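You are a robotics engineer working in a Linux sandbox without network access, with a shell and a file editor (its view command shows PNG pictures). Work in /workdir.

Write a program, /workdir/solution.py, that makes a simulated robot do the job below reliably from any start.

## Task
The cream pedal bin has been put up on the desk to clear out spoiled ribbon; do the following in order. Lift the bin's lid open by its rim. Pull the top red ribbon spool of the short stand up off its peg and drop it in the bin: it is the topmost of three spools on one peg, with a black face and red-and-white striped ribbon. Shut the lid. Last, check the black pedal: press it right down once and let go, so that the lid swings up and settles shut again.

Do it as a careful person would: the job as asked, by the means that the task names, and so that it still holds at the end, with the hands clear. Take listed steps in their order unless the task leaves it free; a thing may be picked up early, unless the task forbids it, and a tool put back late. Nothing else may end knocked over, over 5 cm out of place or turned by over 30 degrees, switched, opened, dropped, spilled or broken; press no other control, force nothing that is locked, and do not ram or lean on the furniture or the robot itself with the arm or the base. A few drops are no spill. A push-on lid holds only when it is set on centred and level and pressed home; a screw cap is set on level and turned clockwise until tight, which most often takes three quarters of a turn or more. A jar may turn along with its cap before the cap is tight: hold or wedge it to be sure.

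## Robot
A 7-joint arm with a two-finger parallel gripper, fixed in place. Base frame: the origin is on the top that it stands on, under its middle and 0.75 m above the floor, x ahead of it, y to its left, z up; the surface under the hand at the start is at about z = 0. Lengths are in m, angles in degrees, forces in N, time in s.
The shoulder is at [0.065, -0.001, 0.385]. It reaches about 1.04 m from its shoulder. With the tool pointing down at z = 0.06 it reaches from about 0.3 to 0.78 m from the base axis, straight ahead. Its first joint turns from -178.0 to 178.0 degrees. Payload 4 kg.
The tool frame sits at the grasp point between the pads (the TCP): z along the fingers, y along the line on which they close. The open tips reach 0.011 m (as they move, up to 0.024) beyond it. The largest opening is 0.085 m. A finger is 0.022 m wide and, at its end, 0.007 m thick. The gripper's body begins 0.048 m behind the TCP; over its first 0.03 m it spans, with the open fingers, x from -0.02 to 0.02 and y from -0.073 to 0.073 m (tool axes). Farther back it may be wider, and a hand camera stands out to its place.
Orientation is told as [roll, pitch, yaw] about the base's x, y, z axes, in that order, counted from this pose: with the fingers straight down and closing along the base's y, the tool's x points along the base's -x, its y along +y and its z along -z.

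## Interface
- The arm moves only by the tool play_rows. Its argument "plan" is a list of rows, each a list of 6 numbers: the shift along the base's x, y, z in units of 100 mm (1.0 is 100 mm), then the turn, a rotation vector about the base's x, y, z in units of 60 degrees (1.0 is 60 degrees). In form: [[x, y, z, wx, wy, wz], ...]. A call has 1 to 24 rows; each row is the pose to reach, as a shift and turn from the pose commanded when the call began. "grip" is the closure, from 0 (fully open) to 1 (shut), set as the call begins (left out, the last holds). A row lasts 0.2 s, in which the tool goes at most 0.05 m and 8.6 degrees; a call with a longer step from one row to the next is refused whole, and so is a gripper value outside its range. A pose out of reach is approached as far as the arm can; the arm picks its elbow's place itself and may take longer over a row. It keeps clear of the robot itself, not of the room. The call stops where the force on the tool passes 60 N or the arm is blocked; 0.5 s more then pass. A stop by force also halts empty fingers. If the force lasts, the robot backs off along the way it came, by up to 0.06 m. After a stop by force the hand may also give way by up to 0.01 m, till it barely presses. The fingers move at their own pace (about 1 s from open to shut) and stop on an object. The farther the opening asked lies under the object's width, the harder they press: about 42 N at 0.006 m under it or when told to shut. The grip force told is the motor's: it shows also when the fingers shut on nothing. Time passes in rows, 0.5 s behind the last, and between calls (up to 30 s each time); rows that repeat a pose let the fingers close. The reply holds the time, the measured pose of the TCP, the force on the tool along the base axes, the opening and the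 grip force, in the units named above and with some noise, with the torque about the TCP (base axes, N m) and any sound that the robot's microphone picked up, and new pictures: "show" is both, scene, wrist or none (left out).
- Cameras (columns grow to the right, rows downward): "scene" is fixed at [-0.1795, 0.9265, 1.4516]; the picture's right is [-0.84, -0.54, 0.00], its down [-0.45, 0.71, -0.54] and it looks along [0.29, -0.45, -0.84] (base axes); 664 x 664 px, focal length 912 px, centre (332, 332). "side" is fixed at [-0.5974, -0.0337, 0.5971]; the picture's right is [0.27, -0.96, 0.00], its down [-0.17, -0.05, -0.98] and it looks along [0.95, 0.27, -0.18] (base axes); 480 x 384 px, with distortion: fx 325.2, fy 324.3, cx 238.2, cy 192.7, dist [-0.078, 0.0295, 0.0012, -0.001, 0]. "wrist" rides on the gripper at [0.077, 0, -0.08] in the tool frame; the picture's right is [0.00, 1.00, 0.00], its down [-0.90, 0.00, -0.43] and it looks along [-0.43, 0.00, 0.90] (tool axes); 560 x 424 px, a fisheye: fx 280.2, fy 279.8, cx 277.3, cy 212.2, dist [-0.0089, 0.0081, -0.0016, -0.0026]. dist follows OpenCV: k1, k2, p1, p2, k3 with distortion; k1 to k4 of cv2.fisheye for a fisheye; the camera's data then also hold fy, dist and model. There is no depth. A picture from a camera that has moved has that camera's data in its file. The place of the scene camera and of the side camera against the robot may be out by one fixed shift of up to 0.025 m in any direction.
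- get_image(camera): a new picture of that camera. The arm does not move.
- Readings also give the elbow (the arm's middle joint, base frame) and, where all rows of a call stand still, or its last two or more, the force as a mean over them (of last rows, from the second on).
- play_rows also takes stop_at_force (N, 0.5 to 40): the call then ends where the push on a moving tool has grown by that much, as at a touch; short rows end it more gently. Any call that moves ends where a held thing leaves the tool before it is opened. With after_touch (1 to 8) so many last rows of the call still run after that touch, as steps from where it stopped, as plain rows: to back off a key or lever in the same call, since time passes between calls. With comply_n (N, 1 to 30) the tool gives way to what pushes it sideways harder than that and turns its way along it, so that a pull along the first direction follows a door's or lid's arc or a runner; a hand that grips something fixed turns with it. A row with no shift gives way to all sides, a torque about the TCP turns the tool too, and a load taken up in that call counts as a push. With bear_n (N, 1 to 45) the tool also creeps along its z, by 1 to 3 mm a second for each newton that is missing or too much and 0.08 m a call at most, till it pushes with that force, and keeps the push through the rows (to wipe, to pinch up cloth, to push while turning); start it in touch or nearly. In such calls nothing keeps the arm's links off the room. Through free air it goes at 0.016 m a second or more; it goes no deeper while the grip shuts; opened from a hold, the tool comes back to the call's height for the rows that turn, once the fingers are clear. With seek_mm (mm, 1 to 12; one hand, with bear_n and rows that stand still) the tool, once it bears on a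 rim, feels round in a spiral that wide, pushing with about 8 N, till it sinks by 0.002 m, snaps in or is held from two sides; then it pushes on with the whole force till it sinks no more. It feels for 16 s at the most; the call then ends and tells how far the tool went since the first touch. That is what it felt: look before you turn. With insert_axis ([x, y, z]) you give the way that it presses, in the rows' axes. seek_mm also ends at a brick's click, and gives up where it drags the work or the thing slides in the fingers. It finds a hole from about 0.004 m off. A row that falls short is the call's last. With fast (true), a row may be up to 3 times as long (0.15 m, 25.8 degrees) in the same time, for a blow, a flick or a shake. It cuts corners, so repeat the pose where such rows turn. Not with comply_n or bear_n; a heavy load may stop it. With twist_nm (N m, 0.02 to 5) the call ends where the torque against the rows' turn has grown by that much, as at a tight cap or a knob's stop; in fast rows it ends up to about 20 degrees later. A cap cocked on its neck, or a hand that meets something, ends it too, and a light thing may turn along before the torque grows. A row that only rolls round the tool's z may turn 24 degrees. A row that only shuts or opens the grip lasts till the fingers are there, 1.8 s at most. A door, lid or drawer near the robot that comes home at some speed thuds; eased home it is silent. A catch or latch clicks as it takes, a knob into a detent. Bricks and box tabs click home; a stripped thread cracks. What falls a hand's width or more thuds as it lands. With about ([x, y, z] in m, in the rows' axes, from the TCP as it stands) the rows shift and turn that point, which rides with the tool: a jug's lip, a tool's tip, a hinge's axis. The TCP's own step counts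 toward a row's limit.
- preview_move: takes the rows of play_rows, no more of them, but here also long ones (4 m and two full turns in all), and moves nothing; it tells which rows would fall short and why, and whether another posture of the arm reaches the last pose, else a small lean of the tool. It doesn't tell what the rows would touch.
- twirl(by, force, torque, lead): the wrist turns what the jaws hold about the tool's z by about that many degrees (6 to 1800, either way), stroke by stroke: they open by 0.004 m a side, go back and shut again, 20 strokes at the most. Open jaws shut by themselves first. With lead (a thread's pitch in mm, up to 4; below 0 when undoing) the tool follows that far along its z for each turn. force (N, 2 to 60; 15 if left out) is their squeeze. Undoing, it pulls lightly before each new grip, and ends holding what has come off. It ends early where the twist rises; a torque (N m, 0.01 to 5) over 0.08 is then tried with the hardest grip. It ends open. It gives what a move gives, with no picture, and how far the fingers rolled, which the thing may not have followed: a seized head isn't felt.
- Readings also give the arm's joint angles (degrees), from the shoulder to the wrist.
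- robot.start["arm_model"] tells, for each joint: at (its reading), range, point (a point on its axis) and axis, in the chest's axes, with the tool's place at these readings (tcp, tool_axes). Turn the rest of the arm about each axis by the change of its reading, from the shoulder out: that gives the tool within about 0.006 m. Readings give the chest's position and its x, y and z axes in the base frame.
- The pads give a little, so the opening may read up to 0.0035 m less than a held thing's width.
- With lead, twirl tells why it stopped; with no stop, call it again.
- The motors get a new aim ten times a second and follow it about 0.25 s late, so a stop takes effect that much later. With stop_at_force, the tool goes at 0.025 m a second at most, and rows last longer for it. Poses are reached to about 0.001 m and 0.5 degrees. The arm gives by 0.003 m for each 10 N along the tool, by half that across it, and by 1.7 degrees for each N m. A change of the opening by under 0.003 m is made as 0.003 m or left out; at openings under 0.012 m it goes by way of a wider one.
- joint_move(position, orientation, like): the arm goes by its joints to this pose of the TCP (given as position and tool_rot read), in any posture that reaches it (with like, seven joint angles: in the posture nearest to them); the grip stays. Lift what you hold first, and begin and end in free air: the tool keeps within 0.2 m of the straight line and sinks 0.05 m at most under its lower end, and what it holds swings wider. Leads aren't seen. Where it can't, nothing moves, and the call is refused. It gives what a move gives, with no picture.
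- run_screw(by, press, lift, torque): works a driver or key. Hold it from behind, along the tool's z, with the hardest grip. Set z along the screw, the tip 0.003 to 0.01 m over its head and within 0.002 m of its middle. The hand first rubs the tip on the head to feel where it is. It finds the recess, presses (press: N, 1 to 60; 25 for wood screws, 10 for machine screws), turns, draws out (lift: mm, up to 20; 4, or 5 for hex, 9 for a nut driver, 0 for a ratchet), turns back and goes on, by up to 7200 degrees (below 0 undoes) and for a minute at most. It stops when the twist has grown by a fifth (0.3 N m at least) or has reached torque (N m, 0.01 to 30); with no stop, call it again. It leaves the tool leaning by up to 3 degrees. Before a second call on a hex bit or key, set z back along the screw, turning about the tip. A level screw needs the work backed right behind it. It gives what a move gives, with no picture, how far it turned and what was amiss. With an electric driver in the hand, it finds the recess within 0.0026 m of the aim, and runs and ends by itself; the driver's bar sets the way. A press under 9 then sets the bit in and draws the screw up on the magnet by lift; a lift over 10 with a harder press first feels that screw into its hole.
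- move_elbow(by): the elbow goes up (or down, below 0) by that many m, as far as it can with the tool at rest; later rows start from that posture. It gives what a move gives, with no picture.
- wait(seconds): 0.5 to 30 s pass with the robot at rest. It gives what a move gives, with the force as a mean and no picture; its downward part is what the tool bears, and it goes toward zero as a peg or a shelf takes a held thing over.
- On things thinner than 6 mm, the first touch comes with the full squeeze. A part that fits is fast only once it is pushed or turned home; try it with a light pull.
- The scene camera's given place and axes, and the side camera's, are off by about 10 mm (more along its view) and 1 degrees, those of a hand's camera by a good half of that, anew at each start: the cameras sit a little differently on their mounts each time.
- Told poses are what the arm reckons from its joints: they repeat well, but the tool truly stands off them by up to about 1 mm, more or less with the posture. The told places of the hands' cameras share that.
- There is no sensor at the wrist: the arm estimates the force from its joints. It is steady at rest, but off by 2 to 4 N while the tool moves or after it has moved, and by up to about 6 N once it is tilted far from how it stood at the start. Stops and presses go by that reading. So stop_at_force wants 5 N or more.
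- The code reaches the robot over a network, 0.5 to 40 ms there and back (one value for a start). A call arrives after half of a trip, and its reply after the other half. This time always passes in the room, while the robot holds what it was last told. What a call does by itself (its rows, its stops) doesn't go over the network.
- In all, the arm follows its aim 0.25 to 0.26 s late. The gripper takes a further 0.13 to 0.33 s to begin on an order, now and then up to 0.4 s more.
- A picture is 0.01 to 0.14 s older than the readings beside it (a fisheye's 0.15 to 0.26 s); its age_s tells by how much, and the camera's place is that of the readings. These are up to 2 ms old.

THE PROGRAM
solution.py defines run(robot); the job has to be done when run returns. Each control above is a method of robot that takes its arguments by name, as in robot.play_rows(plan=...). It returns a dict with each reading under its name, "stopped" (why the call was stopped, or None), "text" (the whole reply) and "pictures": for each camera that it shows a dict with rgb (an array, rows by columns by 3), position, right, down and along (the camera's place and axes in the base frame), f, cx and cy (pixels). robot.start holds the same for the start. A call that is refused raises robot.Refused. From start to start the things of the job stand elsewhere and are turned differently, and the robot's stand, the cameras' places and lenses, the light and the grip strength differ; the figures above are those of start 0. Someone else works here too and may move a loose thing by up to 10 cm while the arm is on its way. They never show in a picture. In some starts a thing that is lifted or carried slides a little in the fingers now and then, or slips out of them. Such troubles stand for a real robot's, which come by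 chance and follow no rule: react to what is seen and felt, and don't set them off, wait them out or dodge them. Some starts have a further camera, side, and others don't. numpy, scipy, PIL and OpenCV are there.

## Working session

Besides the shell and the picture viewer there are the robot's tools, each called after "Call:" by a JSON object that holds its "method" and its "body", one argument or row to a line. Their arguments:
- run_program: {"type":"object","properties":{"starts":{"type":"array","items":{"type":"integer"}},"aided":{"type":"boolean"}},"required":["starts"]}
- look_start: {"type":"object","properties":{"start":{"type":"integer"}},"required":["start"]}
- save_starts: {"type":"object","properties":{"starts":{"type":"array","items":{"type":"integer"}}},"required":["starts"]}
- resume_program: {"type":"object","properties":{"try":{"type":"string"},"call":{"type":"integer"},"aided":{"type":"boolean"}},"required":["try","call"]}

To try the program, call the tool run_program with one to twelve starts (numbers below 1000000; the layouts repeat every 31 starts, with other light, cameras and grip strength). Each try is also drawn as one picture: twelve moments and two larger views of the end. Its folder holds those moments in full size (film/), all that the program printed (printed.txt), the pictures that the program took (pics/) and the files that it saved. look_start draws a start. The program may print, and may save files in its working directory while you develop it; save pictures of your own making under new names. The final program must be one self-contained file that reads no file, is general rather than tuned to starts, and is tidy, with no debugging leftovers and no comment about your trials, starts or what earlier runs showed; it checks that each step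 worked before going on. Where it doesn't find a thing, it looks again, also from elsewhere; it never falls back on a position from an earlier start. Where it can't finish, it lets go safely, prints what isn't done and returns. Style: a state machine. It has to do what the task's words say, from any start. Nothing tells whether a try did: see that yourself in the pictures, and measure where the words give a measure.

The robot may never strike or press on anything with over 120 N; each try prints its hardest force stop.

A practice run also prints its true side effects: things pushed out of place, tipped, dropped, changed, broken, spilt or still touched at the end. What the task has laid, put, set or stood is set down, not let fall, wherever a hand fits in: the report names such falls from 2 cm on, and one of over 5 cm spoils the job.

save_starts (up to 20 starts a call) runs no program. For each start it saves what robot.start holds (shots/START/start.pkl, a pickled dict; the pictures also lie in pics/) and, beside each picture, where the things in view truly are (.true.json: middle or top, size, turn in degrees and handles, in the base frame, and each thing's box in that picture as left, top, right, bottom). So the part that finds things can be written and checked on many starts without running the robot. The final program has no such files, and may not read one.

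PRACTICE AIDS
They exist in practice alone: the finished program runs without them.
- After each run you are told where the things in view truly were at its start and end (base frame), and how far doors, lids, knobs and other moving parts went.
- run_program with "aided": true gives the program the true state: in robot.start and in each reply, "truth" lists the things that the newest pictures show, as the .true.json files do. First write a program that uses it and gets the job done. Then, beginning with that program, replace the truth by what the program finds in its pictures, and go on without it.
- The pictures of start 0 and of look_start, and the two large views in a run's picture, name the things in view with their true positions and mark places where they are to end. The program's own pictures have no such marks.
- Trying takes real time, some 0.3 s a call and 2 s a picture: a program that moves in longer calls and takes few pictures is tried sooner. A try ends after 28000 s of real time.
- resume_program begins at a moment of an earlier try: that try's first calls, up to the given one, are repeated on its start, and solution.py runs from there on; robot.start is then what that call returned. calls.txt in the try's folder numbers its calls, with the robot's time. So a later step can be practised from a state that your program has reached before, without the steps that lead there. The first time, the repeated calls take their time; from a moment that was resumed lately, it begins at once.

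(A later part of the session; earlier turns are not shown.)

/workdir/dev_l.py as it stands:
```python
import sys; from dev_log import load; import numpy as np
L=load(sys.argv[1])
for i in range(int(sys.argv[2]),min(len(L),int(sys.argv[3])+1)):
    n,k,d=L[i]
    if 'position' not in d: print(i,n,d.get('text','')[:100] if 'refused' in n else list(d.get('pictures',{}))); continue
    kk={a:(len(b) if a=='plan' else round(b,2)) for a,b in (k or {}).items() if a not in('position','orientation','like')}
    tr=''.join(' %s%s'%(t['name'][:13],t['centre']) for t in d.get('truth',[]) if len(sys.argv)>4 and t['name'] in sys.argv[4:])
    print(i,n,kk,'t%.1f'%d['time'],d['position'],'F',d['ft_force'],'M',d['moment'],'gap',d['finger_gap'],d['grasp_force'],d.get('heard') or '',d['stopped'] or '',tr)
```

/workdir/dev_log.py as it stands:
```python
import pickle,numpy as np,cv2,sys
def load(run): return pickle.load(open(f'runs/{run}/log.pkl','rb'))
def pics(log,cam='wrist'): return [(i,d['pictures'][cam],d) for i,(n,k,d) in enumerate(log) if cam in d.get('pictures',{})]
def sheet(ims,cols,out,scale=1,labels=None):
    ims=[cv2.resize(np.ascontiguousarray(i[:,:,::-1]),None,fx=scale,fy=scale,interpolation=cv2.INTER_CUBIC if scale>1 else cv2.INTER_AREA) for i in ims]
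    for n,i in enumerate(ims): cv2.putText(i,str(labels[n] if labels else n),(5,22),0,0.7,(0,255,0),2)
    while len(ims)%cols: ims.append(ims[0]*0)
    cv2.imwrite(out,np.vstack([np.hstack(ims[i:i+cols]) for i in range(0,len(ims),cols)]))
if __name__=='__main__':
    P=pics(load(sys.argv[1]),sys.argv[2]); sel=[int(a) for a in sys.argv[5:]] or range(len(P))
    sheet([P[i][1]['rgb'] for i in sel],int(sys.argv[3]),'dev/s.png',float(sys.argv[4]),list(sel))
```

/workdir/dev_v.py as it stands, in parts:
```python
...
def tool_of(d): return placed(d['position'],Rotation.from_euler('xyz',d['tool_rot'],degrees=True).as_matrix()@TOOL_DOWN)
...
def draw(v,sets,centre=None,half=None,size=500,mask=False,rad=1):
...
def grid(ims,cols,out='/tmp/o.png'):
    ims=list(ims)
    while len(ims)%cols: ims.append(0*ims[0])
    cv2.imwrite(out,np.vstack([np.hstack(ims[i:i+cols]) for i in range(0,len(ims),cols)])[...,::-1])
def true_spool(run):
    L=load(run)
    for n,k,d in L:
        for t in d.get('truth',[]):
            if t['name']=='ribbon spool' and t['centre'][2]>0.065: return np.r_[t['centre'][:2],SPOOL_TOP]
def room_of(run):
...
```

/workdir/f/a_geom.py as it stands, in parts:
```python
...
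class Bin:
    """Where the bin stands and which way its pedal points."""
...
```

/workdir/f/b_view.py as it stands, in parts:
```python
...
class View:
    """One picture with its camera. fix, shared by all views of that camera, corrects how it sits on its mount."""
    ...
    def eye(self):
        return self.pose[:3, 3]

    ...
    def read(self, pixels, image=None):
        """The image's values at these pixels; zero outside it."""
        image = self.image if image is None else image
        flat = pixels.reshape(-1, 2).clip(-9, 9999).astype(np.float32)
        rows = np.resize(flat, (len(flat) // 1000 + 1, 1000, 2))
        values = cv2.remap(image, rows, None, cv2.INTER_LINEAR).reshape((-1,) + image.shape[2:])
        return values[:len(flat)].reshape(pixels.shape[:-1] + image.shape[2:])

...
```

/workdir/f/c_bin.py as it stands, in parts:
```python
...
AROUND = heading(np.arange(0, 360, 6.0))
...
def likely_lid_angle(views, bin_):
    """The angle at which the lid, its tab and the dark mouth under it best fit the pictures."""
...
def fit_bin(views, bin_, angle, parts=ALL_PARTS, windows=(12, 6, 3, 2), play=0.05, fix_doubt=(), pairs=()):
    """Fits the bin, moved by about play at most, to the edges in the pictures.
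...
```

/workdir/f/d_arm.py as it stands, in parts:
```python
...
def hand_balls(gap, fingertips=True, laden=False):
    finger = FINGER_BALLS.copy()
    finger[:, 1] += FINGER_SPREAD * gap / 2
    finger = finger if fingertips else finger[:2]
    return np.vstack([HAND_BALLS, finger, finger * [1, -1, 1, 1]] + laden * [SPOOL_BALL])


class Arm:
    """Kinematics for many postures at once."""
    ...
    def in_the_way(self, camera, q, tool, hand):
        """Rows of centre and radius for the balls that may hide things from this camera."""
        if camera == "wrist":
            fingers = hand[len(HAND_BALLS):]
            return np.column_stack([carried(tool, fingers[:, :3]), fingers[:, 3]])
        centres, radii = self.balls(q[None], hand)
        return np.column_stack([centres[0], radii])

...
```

```bash
cd /workdir; python3 dev_l.py 014_start8 57 116 'pedal bin' | cut -c1-260; cat runs/014_start8/printed.txt | tail -30 | cut -c1-300; ls runs/014_start8 runs/014_start8/film
```

```text
57 joint_move {} t133.5 [0.0426, 0.686, 0.3766] F [-0.2, 2.2, -1.6] M [0.04, -0.41, -0.25] gap 0.0399 0.0    pedal bin[0.228, 0.607, 0.173]
58 wait {'seconds': 0.5} t134.6 [0.0429, 0.686, 0.377] F [-0.2, 2.2, -1.5] M [0.03, -0.4, -0.25] gap 0.0399 0.1    pedal bin[0.228, 0.607, 0.173]
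59 get_image ['scene']
60 get_image ['wrist']
61 play_rows {'plan': 4, 'stop_at_force': 10.0} t139.0 [0.1214, 0.7005, 0.355] F [-0.3, 1.9, -1.9] M [-0.03, -0.34, -0.29] gap 0.0399 0.1    pedal bin[0.228, 0.607, 0.173]
62 play_rows {'plan': 1, 'grip': 0.72} t140.1 [0.1214, 0.7004, 0.3548] F [-0.4, 2.0, -2.1] M [-0.02, -0.33, -0.33] gap 0.024 0.1    pedal bin[0.228, 0.607, 0.173]
63 play_rows {'plan': 24, 'stop_at_force': 20} t157.6 [0.2971, 0.4923, 0.6158] F [-0.3, 3.2, -2.4] M [0.19, -0.32, -0.41] gap 0.024 0.0    pedal bin[0.228, 0.607, 0.173]
64 play_rows {'plan': 1, 'grip': 0.53} t158.7 [0.2971, 0.4923, 0.6157] F [-0.3, 3.3, -2.7] M [0.21, -0.35, -0.42] gap 0.0399 0.0    pedal bin[0.228, 0.607, 0.173]
65 play_rows {'plan': 7} t160.6 [0.2532, 0.4352, 0.6556] F [-0.9, 2.1, -2.4] M [0.25, -0.37, -0.36] gap 0.0399 0.0    pedal bin[0.228, 0.607, 0.173]
66 wait {'seconds': 1.0} t162.2 [0.2527, 0.4356, 0.6557] F [-1.3, 2.2, -2.5] M [0.29, -0.39, -0.41] gap 0.0399 0.0    pedal bin[0.228, 0.607, 0.173]
67 get_image ['scene']
68 get_image ['wrist']
69 play_rows {'plan': 1, 'grip': 0.0} t167.0 [0.2527, 0.4356, 0.6556] F [-1.4, 2.1, -2.5] M [0.3, -0.41, -0.41] gap 0.0852 0.1    pedal bin[0.228, 0.607, 0.173]
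70 joint_move {} t169.4 [0.4986, 0.2108, 0.639] F [0.6, -0.9, -1.0] M [0.01, -0.09, -0.14] gap 0.0852 0.0    pedal bin[0.228, 0.607, 0.173]
71 joint_move {} t171.9 [0.4594, 0.2295, 0.4959] F [1.3, -0.4, -0.1] M [0.18, -0.02, -0.04] gap 0.0852 0.0    pedal bin[0.228, 0.607, 0.173]
72 joint_move {} t174.3 [0.4333, 0.3045, 0.506] F [1.0, 0.3, -1.7] M [0.02, -0.24, -0.09] gap 0.0852 0.2    pedal bin[0.228, 0.607, 0.173]
73 joint_move {} t176.6 [0.4587, 0.1507, 0.4675] F [-0.6, 1.5, -0.3] M [-0.04, -0.07, -0.13] gap 0.0852 0.0    pedal bin[0.228, 0.607, 0.173]
74 joint_move {} t178.9 [0.4737, 0.0667, 0.5054] F [-1.3, 1.9, -1.6] M [-0.07, -0.21, -0.46] gap 0.0852 0.1    pedal bin[0.228, 0.607, 0.173]
75 play_rows {'plan': 8, 'stop_at_force': 10.0} t190.1 [0.5431, -0.0443, 0.2725] F [-0.3, 1.2, -0.6] M [-0.06, -0.19, -0.06] gap 0.0852 0.0    pedal bin[0.228, 0.607, 0.173]
76 wait {'seconds': 0.5} t191.1 [0.5432, -0.0449, 0.273] F [-0.4, 1.3, -0.7] M [-0.05, -0.21, -0.07] gap 0.0852 0.1    pedal bin[0.228, 0.607, 0.173]
77 get_image ['wrist']
78 play_rows {'plan': 5, 'stop_at_force': 10.0} t197.4 [0.6035, -0.0359, 0.1648] F [0.2, 0.8, -1.0] M [0.02, -0.19, -0.01] gap 0.0852 0.1    pedal bin[0.228, 0.607, 0.173]
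79 wait {'seconds': 0.5} t198.4 [0.6034, -0.0362, 0.1651] F [0.1, 1.0, -1.0] M [0.01, -0.19, -0.03] gap 0.0852 0.0    pedal bin[0.228, 0.607, 0.173]
80 get_image ['wrist']
81 play_rows {'plan': 5, 'stop_at_force': 10.0} t202.6 [0.6041, -0.0354, 0.08] F [0.5, 2.7, 0.2] M [-0.25, -0.03, -0.08] gap 0.0852 0.0    pedal bin[0.228, 0.607, 0.173]
82 play_rows {'plan': 1, 'grip': 1.0} t204.5 [0.6039, -0.0354, 0.0804] F [0.6, 2.4, 0.4] M [-0.2, -0.02, -0.07] gap 0.0677 29.2    pedal bin[0.228, 0.607, 0.173]
83 play_rows {'plan': 24} t209.8 [0.5479, -0.0534, 0.2566] F [0.2, 1.1, -1.8] M [0.05, -0.31, -0.2] gap 0.0677 30.2    pedal bin[0.228, 0.607, 0.173]
84 play_rows {'plan': 24} t215.1 [0.4885, 0.0426, 0.4552] F [0.3, 2.5, -2.6] M [-0.05, -0.17, -0.23] gap 0.0677 29.8    pedal bin[0.228, 0.607, 0.173]
85 play_rows {'plan': 6} t216.8 [0.4734, 0.0671, 0.5053] F [0.5, 0.2, -2.0] M [0.19, -0.14, -0.15] gap 0.0677 29.0    pedal bin[0.228, 0.607, 0.173]
86 joint_move {} t221.5 [0.4575, 0.2017, 0.6407] F [0.5, 1.8, -3.1] M [-0.04, -0.16, -0.02] gap 0.0677 29.6    pedal bin[0.228, 0.607, 0.173]
87 joint_move {} t223.9 [0.4065, 0.5544, 0.8814] F [-1.6, 2.7, -2.7] M [0.2, -0.26, -0.27] gap 0.0677 29.7    pedal bin[0.228, 0.607, 0.173]
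88 joint_move {} t227.2 [0.2184, 0.6127, 0.4351] F [0.9, 0.8, -0.5] M [-0.01, 0.11, -0.01] gap 0.0677 29.3    pedal bin[0.228, 0.607, 0.173]
89 wait {'seconds': 0.5} t228.2 [0.2185, 0.6128, 0.4349] F [0.8, 0.6, -0.8] M [0.06, 0.1, -0.05] gap 0.0677 29.5    pedal bin[0.228, 0.607, 0.173]
90 get_image ['scene']
91 get_image ['wrist']
92 play_rows {'plan': 4, 'stop_at_force': 10.0} t233.9 [0.2189, 0.6121, 0.3144] F [0.2, 0.6, -0.4] M [0.07, 0.04, 0.17] gap 0.0677 29.7    pedal bin[0.228, 0.607, 0.173]
93 play_rows {'plan': 1, 'grip': 0.0} t235.2 [0.2189, 0.6121, 0.3145] F [0.2, 0.6, 0.1] M [0.06, 0.03, 0.17] gap 0.0852 0.1 thud   pedal bin[0.228, 0.607, 0.173]
94 wait {'seconds': 0.5} t236.2 [0.2189, 0.6121, 0.3144] F [0.2, 0.6, 0.1] M [0.06, 0.03, 0.17] gap 0.0852 0.0    pedal bin[0.228, 0.607, 0.173]
95 play_rows {'plan': 4} t237.6 [0.2181, 0.6126, 0.4347] F [0.2, 0.8, -2.1] M [0.03, 0.01, -0.02] gap 0.0852 0.0    pedal bin[0.228, 0.607, 0.173]
96 get_image ['wrist']
97 play_rows {'plan': 1, 'grip': 0.53} t243.9 [0.2182, 0.6127, 0.4348] F [0.3, 1.3, -1.8] M [-0.08, 0.04, -0.04] gap 0.0399 0.0    pedal bin[0.228, 0.607, 0.173]
98 joint_move {} t245.9 [0.1559, 0.6136, 0.3954] F [1.4, 1.2, -0.9] M [0.01, 0.08, -0.01] gap 0.0399 0.0    pedal bin[0.228, 0.607, 0.173]
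99 joint_move {} t248.0 [0.0631, 0.6392, 0.4269] F [-0.3, 2.2, -1.7] M [-0.05, -0.07, -0.14] gap 0.0399 0.0    pedal bin[0.228, 0.607, 0.173]
100 joint_move {} t250.6 [0.1925, 0.6163, 0.5098] F [-0.4, 2.2, -1.1] M [0.0, -0.11, -0.32] gap 0.0399 0.0    pedal bin[0.228, 0.607, 0.173]
101 joint_move {} t253.3 [0.2142, 0.5721, 0.6604] F [-0.1, 3.3, -2.5] M [0.27, -0.31, -0.39] gap 0.0399 0.0    pedal bin[0.228, 0.607, 0.173]
102 joint_move {} t256.1 [0.2657, 0.421, 0.654] F [0.3, 2.3, -2.3] M [0.13, -0.18, -0.21] gap 0.0399 0.1    pedal bin[0.228, 0.607, 0.173]
103 wait {'seconds': 0.5} t257.1 [0.2653, 0.4212, 0.6544] F [0.2, 2.2, -2.3] M [0.13, -0.18, -0.21] gap 0.0399 0.1    pedal bin[0.228, 0.607, 0.173]
104 get_image ['scene']
105 get_image ['wrist']
106 play_rows {'plan': 4, 'stop_at_force': 10.0} t261.6 [0.3068, 0.4767, 0.615] F [-3.5, 1.0, -0.6] M [0.27, -0.51, -0.31] gap 0.0399 0.6    pedal bin[0.244, 0.6, 0.173]
107 play_rows {'plan': 1, 'grip': 0.64} t262.7 [0.3071, 0.4766, 0.6151] F [-3.9, 0.2, -0.6] M [0.26, -0.38, -0.29] gap 0.0304 0.4    pedal bin[0.245, 0.599, 0.173]
108 play_rows {'plan': 24, 'stop_at_force': 20} t280.1 [0.1256, 0.7001, 0.3739] F [-0.1, 2.8, -2.4] M [0.04, -0.45, -0.28] gap 0.0299 0.0 thud   pedal bin[0.254, 0.596, 0.173]
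109 play_rows {'plan': 21, 'stop_at_force': 5} t284.9 [0.1227, 0.7009, 0.3533] F [-0.7, 1.7, -1.2] M [0.22, -0.22, -0.14] gap 0.0304 0.0    pedal bin[0.254, 0.596, 0.173]
110 play_rows {'plan': 1, 'grip': 0.53} t286.0 [0.1226, 0.7012, 0.3544] F [-1.4, 1.7, -1.7] M [0.17, -0.28, -0.26] gap 0.0405 0.1    pedal bin[0.254, 0.596, 0.173]
111 play_rows {'plan': 7} t287.9 [0.0481, 0.6916, 0.3877] F [-0.7, 1.4, -2.3] M [0.09, -0.39, -0.22] gap 0.0399 0.1    pedal bin[0.254, 0.596, 0.173]
112 wait {'seconds': 1.0} t289.4 [0.0472, 0.6922, 0.3877] F [-0.6, 2.3, -2.3] M [0.08, -0.46, -0.31] gap 0.0405 0.0    pedal bin[0.254, 0.596, 0.173]
113 get_image ['scene']
114 get_image ['wrist']
115 get_image ['scene']
116 play_rows {'plan': 1, 'grip': 0.0} t293.5 [0.0472, 0.6922, 0.3876] F [-0.5, 2.3, -2.2] M [0.06, -0.45, -0.31] gap 0.0852 0.0    pedal bin[0.254, 0.596, 0.173]
114   setback: the lid stands at 3 degrees
174   setback: the lid has not settled shut
196   setback: the lid has not settled shut
219   setback: the lid has not settled shut
238   setback: the lid has not settled shut
runs/014_start8:
calls.txt
film
film.png
kept.pkl
log.pkl
notes.txt
pics
printed.txt
solution.py

runs/014_start8/film:
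00_0s.png
01_33s.png
02_53s.png
03_124s.png
04_162s.png
05_228s.png
06_280s.png
07_332s.png
08_378s.png
09_439s.png
10_455s.png
11_487s.png
```

```bash
cd /workdir; export OMP_NUM_THREADS=1; cat > /tmp/t1.py <<'E'
exec(open('dev_v.py').read())
L=load('014_start8')
for i in (58,66,103,112):
    print(i,[t for t in L[i][2]['truth'] if 'bin' in t['name'] or 'lid' in t['name']])
print(L[93][2]['text'])
E
python3 /tmp/t1.py; for s in 4 10 11 13 17 20 23; do echo == $s; grep -E "LidBy|arc|home|heard|setback|check" runs/014_start$s/notes.txt | cut -c1-100 | tr '\n' '|' | sed 's/  */ /g'; echo; done
```

```text
58 [{'name': 'pedal bin lid', 'centre': [0.227, 0.607, 0.363], 'handles': [[0.139, 0.711, 0.351]], 'moves': 'turns', 'axis': [0.76, 0.65, 0.0], 'pivot': [0.309, 0.511, 0.349], 'now': -0.0, 'shut_open': [0.0, 94.0]}, {'name': 'pedal bin', 'centre': [0.228, 0.607, 0.173], 'size': [0.25, 0.25, 0.345], 'yaw': -140.0, 'tilt': 0, 'foot_top_z': [0.0, 0.345]}]
66 [{'name': 'pedal bin lid', 'centre': [0.316, 0.502, 0.475], 'handles': [[0.307, 0.513, 0.611]], 'moves': 'turns', 'axis': [0.76, 0.65, 0.0], 'pivot': [0.309, 0.511, 0.349], 'now': 89.0, 'shut_open': [0.0, 94.0]}, {'name': 'pedal bin', 'centre': [0.228, 0.607, 0.173], 'size': [0.25, 0.25, 0.345], 'yaw': -140.0, 'tilt': 0, 'foot_top_z': [0.0, 0.345]}]
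103 [{'name': 'pedal bin lid', 'centre': [0.316, 0.502, 0.475], 'handles': [[0.307, 0.513, 0.611]], 'moves': 'turns', 'axis': [0.76, 0.65, 0.0], 'pivot': [0.309, 0.511, 0.349], 'now': 89.0, 'shut_open': [0.0, 94.0]}, {'name': 'pedal bin', 'centre': [0.228, 0.607, 0.173], 'size': [0.25, 0.25, 0.345], 'yaw': -140.0, 'tilt': 0, 'foot_top_z': [0.0, 0.345]}]
112 [{'name': 'pedal bin lid', 'centre': [0.253, 0.597, 0.363], 'handles': [[0.143, 0.677, 0.351]], 'moves': 'turns', 'axis': [0.59, 0.81, 0.0], 'pivot': [0.355, 0.522, 0.349], 'now': -0.0, 'shut_open': [0.0, 94.0]}, {'name': 'pedal bin', 'centre': [0.254, 0.596, 0.173], 'size': [0.25, 0.25, 0.345], 'yaw': -126.0, 'tilt': 0, 'foot_top_z': [0.0, 0.345]}]
time: 235.2
position: [0.2189, 0.6121, 0.3145]
tool_rot: [-4.6, 6.8, -173.5]
ft_force: [0.2, 0.6, 0.1]
mean force: [0.25, 0.59, -0.07]
moment: [0.06, 0.03, 0.17]
finger_gap: 0.0852
grasp_force: 0.1
joint angles: [77.3, 43.6, -0.8, 59.1, 5.9, 70.9, -72.7]
elbow: [0.1291, 0.282, 0.6899]
joints allow a turn about the tool's z of: [120.0, -270.0]
chest position: [0.0001, 0.0001, 0.3849]
chest axes: [[1.0, 0.0, 0.0], [0.0, 1.0, 0.0], [0.0, 0.0, 1.0]]
heard: thud
== 4
 # 58 LidByFaces 1 [86. 0. -5.] 0.995| # 61 check [0.0002 0.0002] 0.847 [0.82, 0.8] [0.4759 0.3125 0. ] 195.9| # 64 arc [-1.0, 0.5, 1.6] 0.016| # 93 check [0.0001 0.0003] 0.667 [0.67, 0.54] [0.476 0.3122 0. ] 196.0| # 95 heard thud| # 101 LidByFaces 1 [86. -0. -3.] 1.031| # 104 check [0.0004 0.0019] 0.534 [0.69, 0.04] [0.4761 0.3114 0. ] 195.6| # 107 arc [-1.9, 1.4, 1.0] 0.016| # 108 home [-1.4, 0.3, 0.4] None| setback: the lid stands at 4 degrees| # 138 check [0.0012 0.0006] 0.769 [0.81, 0.66] [0.4752 0.3118 0. ] 196.2| # 142 check [0.0008 0.0014] 0.783 [0.75, 0.72] [0.4756 0.312 0. ] 196.6| # 148 heard click| # 167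 heard thud|
== 10
 # 63 LidByFaces 1 [87. -1. -2.] 1.003| # 66 check [0.0007 0.0004] 0.769 [0.86, 0.53] [0.2237 0.6483 0. ] 215.6| # 69 arc [-0.3, -2.0, -4.3] 0.015| # 98 check [0.0002 0.0001] 0.702 [0.73, 0.43] [0.2236 0.6483 0. ] 215.7| # 100 heard thud| # 106 LidByFaces 1 [ 86. -11. -10.] 0.994| # 109 check [0.0005 0.0006] 0.592 [0.71, 0.11] [0.2239 0.6481 0. ] 215.5| # 112 arc [0.3, -2.2, -2.7] 0.021| # 113 home [-1.9, -0.9, 0.3] None| # 127 check [0.0005 0.0005] 0.893 [0.86, 0.87] [0.2236 0.6483 0. ] 215.6| # 131 check [0.0004 0.0006] 0.846 [0.83, 0.75] [0.2237 0.6484 0. ] 215.4| # 137 heard click| # 156 heard thud|
== 11
 # 53 LidByFaces -1 [86. -0. 0.] 1.022| # 56 check [0.0002 0.0004] 0.851 [0.89, 0.71] [0.2028 0.5644 0. ] 35.1| # 59 arc [-1.7, 1.8, 1.2] 0.014| # 86 check [0.0002 0.0006] 0.633 [0.64, 0.48] [0.2028 0.5647 0. ] 35.0| # 88 heard thud| # 96 LidByFaces -1 [86. 0. 0.] 1.022| # 99 check [0.0001 0.0001] 0.505 [0.66, 0.03] [0.2029 0.5647 0. ] 35.0| # 102 heard thud| # 102 arc [-2.6, 2.2, 2.2] 0.014| # 103 home [-3.9, 1.9, 3.4] None| # 114 check [0.004 0.0005] 0.192 [0.16, 0.22] [0.1991 0.5648 0. ] 34.9| setback: the bin is not as it was| # 135 check [0.0003 0.0003] 0.83 [0.87, 0.71] [0.1759 0.5635 0. ] 22.3| # 139 check [0.0002 0.0004] 0.867 [0.88, 0.7] [0.1759 0.5635 0. ] 22.5| # 148 heard click| # 168 heard thud|
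== 13
 # 54 LidByFaces -1 [87. 3. 2.] 0.936| # 57 check [0. 0.0001] 0.825 [0.88, 0.64] [0.2282 0.5672 0. ] 44.7| # 60 arc [-1.6, 3.3, -2.5] 0.015| # 89 check [0.0006 0.0003] 0.779 [0.78, 0.6] [0.2279 0.5672 0. ] 44.5| # 91 heard thud| # 98 LidByFaces -1 [89. 20. 21.] 1.007| # 101 check [0.0012 0.0014] 0.717 [0.78, 0.23] [0.2281 0.5668 0. ] 45.0| # 104 heard thud| # 104 arc [2.2, 0.1, 3.7] 0.028| # 105 home [-0.3, 0.2, 0.5] stopped in row 6: the force on the tool changed by as much as was ask| # 115 check [0.0122 0.0094] 0.859 [0.88, 0.76] [0.2226 0.5646 0. ] 41.8| setback: the bin is not as it was| # 134 check [0.0002 0.0004] 0.893 [0.88, 0.83] [0.222 0.5644 0. ] 41.6| # 138 check [0.0004 0.0004] 0.859 [0.88, 0.69] [0.2222 0.5642 0. ] 41.7| # 147 heard click| # 167 heard thud|
== 17
 # 53 LidByEdges 1 [ 66. 160.] 1.032| # 56 check [0.0003 0.0005] 0.794 [0.91, 0.55] [0.2003 0.6385 0. ] 323.0| # 59 arc [0.1, 1.6, -4.1] 0.06| # 85 check [0.0003 0.0006] 0.87 [0.9, 0.58] [0.2003 0.6389 0. ] 322.9| # 87 heard thud| # 92 LidByEdges 1 [ 85. 160.] 1.009| # 95 check [0.0006 0.0007] 0.849 [0.81, 0.84] [0.2005 0.6387 0. ] 323.1| # 98 heard thud| # 98 arc [-0.8, 2.3, -2.1] 0.065| # 109 check [0.0014 0.0011] 0.918 [0.91, 0.8] [0.1993 0.6396 0. ] 323.0| # 113 check [0.0005 0.0002] 0.885 [0.9, 0.73] [0.1996 0.6396 0. ] 323.1| # 119 heard click| # 138 heard thud|
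== 20
 # 55 LidByEdges 1 [ 67. 136.] 1.024| # 58 check [0.0003 0.0001] 0.876 [0.91, 0.76] [0.476 0.2943 0. ] 278.0| # 61 arc [-5.5, -0.6, 0.4] 0.072| # 87 check [0.0006 0.0006] 0.683 [0.7, 0.46] [0.4763 0.2948 0. ] 278.1| # 89 heard thud| # 94 LidByEdges 1 [ 90. 131.] 1.017| # 97 check [0.0003 0.0003] 0.635 [0.7, 0.4] [0.4764 0.2945 0. ] 278.2| # 100 arc [-4.1, 0.2, 0.2] 0.064| # 101 heard thud| # 110 check [0.0007 0.0018] 0.879 [0.91, 0.77] [0.4762 0.2963 0. ] 278.1| # 114 check [0.001 0.0001] 0.905 [0.9, 0.78] [0.4763 0.2963 0. ] 277.8| # 120 heard click| # 139 heard thud|
== 23
 # 58 LidByEdges 1 [ 66. 133.] 1.015| # 61 check [0.0002 0.0001] 0.803 [0.85, 0.67] [0.4701 0.3128 0. ] 274.8| # 64 arc [-1.7, -1.7, -16.8] 0.072| # 88 check [0.002 0.0018] 0.826 [0.89, 0.53] [0.4694 0.3111 0. ] 275.3| # 90 heard thud| # 95 LidByEdges -1 [ 90. 133.] 1.047| # 98 check [0.0017 0.0008] 0.72 [0.84, 0.49] [0.4699 0.3104 0. ] 274.9| # 101 arc [1.1, 0.1, -0.3] 0.073| # 102 home [1.6, -0.1, 0.7] stopped in row 15: the force on the tool changed by as much as was as| # 115 check [0.0007 0.0002] 0.858 [0.85, 0.78] [0.4693 0.3102 0. ] 274.9| # 119 check [0.0003 0. ] 0.815 [0.84, 0.64] [0.4692 0.3102 0. ] 275.0| # 125 heard click| # 142 heard thud|
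```

```bash
cd /workdir; export OMP_NUM_THREADS=1; cat >> dev_v.py <<'E'
def indexed_views(run):
    """list of (call, cam, view, truth dict) with the fixes from the notes"""
    import re
    L=load(run); N=open(f'runs/{run}/notes.txt').read(); ARM=Arm(L[0][2])
    fx={'wrist':np.array(re.findall(r'# \d+ bin .*\[([^\]]*)\]\n',N)[0].split(),float)/1000,'scene':np.array(re.findall(r'# \d+ scene \[([^\]]*)\]',N)[0].split(),float)/1000}
    out=[]; T={}
    for i,(n,k,d) in enumerate(L):
        if 'position' in d: last=d
        T={**T,**{t['name']:t for t in d.get('truth',[])[::-1]}}
        if n=='get_image':
            cam=k['camera']; out.append((i,cam,(lambda d=d,cam=cam,last=last: mkview(d,cam,last,fx,ARM)),T))
    return out
def mkview(d,cam,last,fx,ARM):
    v=View(d['pictures'][cam],fx[cam].copy(),ARM.in_the_way(cam,np.radians(last['joint angles']),tool_of(last),hand_balls(last['finger_gap'],laden=last['grasp_force']>10))); v.rgb=d['pictures'][cam]['rgb']; v.reading=last; return v
def tbin(T): return Bin(*T['pedal bin']['centre'][:2],T['pedal bin']['yaw']-90)
E
cat > /tmp/t2.py <<'E'
exec(open('dev_v.py').read())
import glob
for run in sys.argv[1:]:
    I=indexed_views(run); row=[]
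    for (i,c,f,T),(j,c2,f2,T2) in zip(I,I[1:]):
        if j==i+1 and {c,c2}=={'scene','wrist'} and i>55:
            V=[f(),f2()]; V.sort(key=lambda v:v.fisheye); B=tbin(T); tr=T['pedal bin lid']['now']
            B=fit_bin(V,B,tr,windows=(3,2),play=0.002)
            row.append('%d: true %.1f  both %.0f sc %.0f wr %.0f'%(i,tr,likely_lid_angle(V,B),likely_lid_angle(V[:1],B),likely_lid_angle(V[1:],B)))
    print(run,' | '.join(row[:8]),flush=True)
E
(python3 /tmp/t2.py 013_start2 013_start3 013_start5 014_start8 014_start1 014_start4 014_start6 > /tmp/a.txt &  python3 /tmp/t2.py 014_start10 014_start11 014_start13 014_start17 014_start20 014_start23 > /tmp/b.txt; wait); cat /tmp/a.txt /tmp/b.txt
```

```text
014_start10 65: true -0.0  both 0 sc 2 wr 0 | 73: true 89.2  both 89 sc 88 wr 89 | 97: true 89.2  both 88 sc 88 wr 89 | 108: true 89.2  both 89 sc 89 wr 89 | 117: true -0.0  both 0 sc 1 wr 0 | 126: true -0.0  both 2 sc 2 wr 0 | 130: true -0.0  both 1 sc 1 wr 0 | 162: true -0.0  both 1 sc 2 wr 0
014_start11 63: true 89.5  both 90 sc 90 wr 90 | 85: true 89.5  both 90 sc 90 wr 38 | 98: true 89.6  both 90 sc 90 wr 90 | 107: true -0.0  both 0 sc 0 wr 0 | 113: true -0.0  both 0 sc 0 wr 0 | 114: true -0.0  both 0 sc 0 wr 0 | 128: true -0.0  both 1 sc 1 wr 0 | 134: true -0.0  both 0 sc 0 wr 0
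014_start13 56: true -0.0  both 1 sc 1 wr 1 | 64: true 89.4  both 89 sc 89 wr 89 | 88: true 89.4  both 89 sc 89 wr 87 | 100: true 89.5  both 90 sc 88 wr 90 | 109: true -0.0  both 0 sc 0 wr 0 | 114: true -0.0  both 1 sc 0 wr 1 | 115: true -0.0  both 1 sc 0 wr 1 | 127: true -0.0  both 0 sc 0 wr 0
014_start17 63: true 94.0  both 94 sc 94 wr 93 | 84: true 94.0  both 93 sc 94 wr 93 | 94: true 94.0  both 94 sc 94 wr 94 | 102: true -0.0  both 0 sc 0 wr 1 | 108: true -0.0  both 0 sc 0 wr 0 | 112: true -0.0  both 0 sc 0 wr 0 | 143: true -0.0  both 0 sc 0 wr 0
014_start20 57: true -0.0  both 0 sc 0 wr 0 | 65: true 91.5  both 92 sc 92 wr 91 | 86: true 91.5  both 91 sc 91 wr 91 | 96: true 91.6  both 91 sc 91 wr 91 | 104: true -0.0  both 1 sc 1 wr 1 | 109: true -0.0  both 0 sc 0 wr 0 | 113: true -0.0  both 0 sc 0 wr 0 | 144: true -0.0  both 0 sc 0 wr 0
014_start23 60: true -0.0  both 0 sc 1 wr 0 | 68: true 94.0  both 94 sc 93 wr 94 | 87: true 94.0  both 94 sc 94 wr 89 | 97: true 94.0  both 94 sc 94 wr 94 | 106: true -0.0  both 0 sc 1 wr 0 | 114: true -0.0  both 1 sc 1 wr 0 | 118: true -0.0  both 1 sc 1 wr 0 | 148: true -0.0  both 1 sc 1 wr 0Traceback (most recent call last):
  File "/tmp/t2.py", line 4, in <module>
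    I=indexed_views(run); row=[]
  File "<string>", line 53, in indexed_views
FileNotFoundError: [Errno 2] No such file or directory: 'runs/013_start2/notes.txt'
```

```bash
cd /workdir; export OMP_NUM_THREADS=1; cat > /tmp/t3.py <<'E'
exec(open('dev_v.py').read())
import re
ims=[]
for s in (8,1,4,6,10,11,13,17,20,23):
    run=f'014_start{s}'; I=indexed_views(run); N=open(f'runs/{run}/notes.txt').read()
    k=int(re.search(r'# (\d+) heard thud',N[N.index('drop spool'):]).group(1))
    i,c,f,T=[x for x in I if x[0]>k][0]; v=f(); B=tbin(T)
    L=load(run); sp=[t for n,kk,d in L[k:] for t in d.get('truth',[]) if t['name']=='ribbon spool' and np.hypot(*(np.array(t['centre'][:2])-B.centre[:2]))<0.12]
    print(s,i,v.eye.round(2),sp[-1:] )
    ims.append(draw(v,[B.centre+0.11*AROUND[::4]+0.02*Z],B.centre+0.02*Z,0.2,300))
grid(ims,5)
E
python3 /tmp/t3.py
```

```text
8 96 [0.29 0.62 0.54] [{'name': 'ribbon spool', 'centre': [0.274, 0.613, 0.037], 'size': [0.068, 0.068, 0.025], 'yaw': 41.0, 'tilt': 0, 'foot_top_z': [0.024, 0.049]}]
1 99 [0.27 0.69 0.53] [{'name': 'ribbon spool', 'centre': [0.293, 0.66, 0.037], 'size': [0.068, 0.068, 0.025], 'yaw': 85.0, 'tilt': 0, 'foot_top_z': [0.024, 0.049]}]
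4 98 [0.45 0.36 0.53] [{'name': 'ribbon spool', 'centre': [0.465, 0.347, 0.037], 'size': [0.068, 0.068, 0.025], 'yaw': 119.0, 'tilt': 0, 'foot_top_z': [0.024, 0.049]}]
6 99 [0.16 0.62 0.52] [{'name': 'ribbon spool', 'centre': [0.219, 0.606, 0.037], 'size': [0.068, 0.068, 0.025], 'yaw': 180.0, 'tilt': 0, 'foot_top_z': [0.024, 0.049]}]
10 103 [0.18 0.63 0.59] [{'name': 'ribbon spool', 'centre': [0.199, 0.724, 0.037], 'size': [0.068, 0.068, 0.025], 'yaw': 31.0, 'tilt': 0, 'foot_top_z': [0.024, 0.049]}]
11 91 [0.27 0.6  0.51] [{'name': 'ribbon spool', 'centre': [0.138, 0.608, 0.058], 'size': [0.068, 0.068, 0.025], 'yaw': 91.0, 'tilt': 90, 'foot_top_z': [0.01, 0.106]}]
13 94 [0.23 0.6  0.54] [{'name': 'ribbon spool', 'centre': [0.223, 0.566, 0.06], 'size': [0.068, 0.068, 0.025], 'yaw': 111.0, 'tilt': 69, 'foot_top_z': [0.022, 0.098]}]
17 90 [0.26 0.66 0.52] [{'name': 'ribbon spool', 'centre': [0.12, 0.655, 0.037], 'size': [0.068, 0.068, 0.025], 'yaw': 135.0, 'tilt': 180, 'foot_top_z': [0.024, 0.049]}]
20 92 [0.53 0.27 0.52] [{'name': 'ribbon spool', 'centre': [0.446, 0.354, 0.037], 'size': [0.068, 0.068, 0.025], 'yaw': 97.0, 'tilt': 180, 'foot_top_z': [0.024, 0.049]}]
23 93 [0.51 0.35 0.54] [{'name': 'ribbon spool', 'centre': [0.486, 0.28, 0.058], 'size': [0.068, 0.068, 0.025], 'yaw': -33.0, 'tilt': 90, 'foot_top_z': [0.01, 0.106]}]
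```

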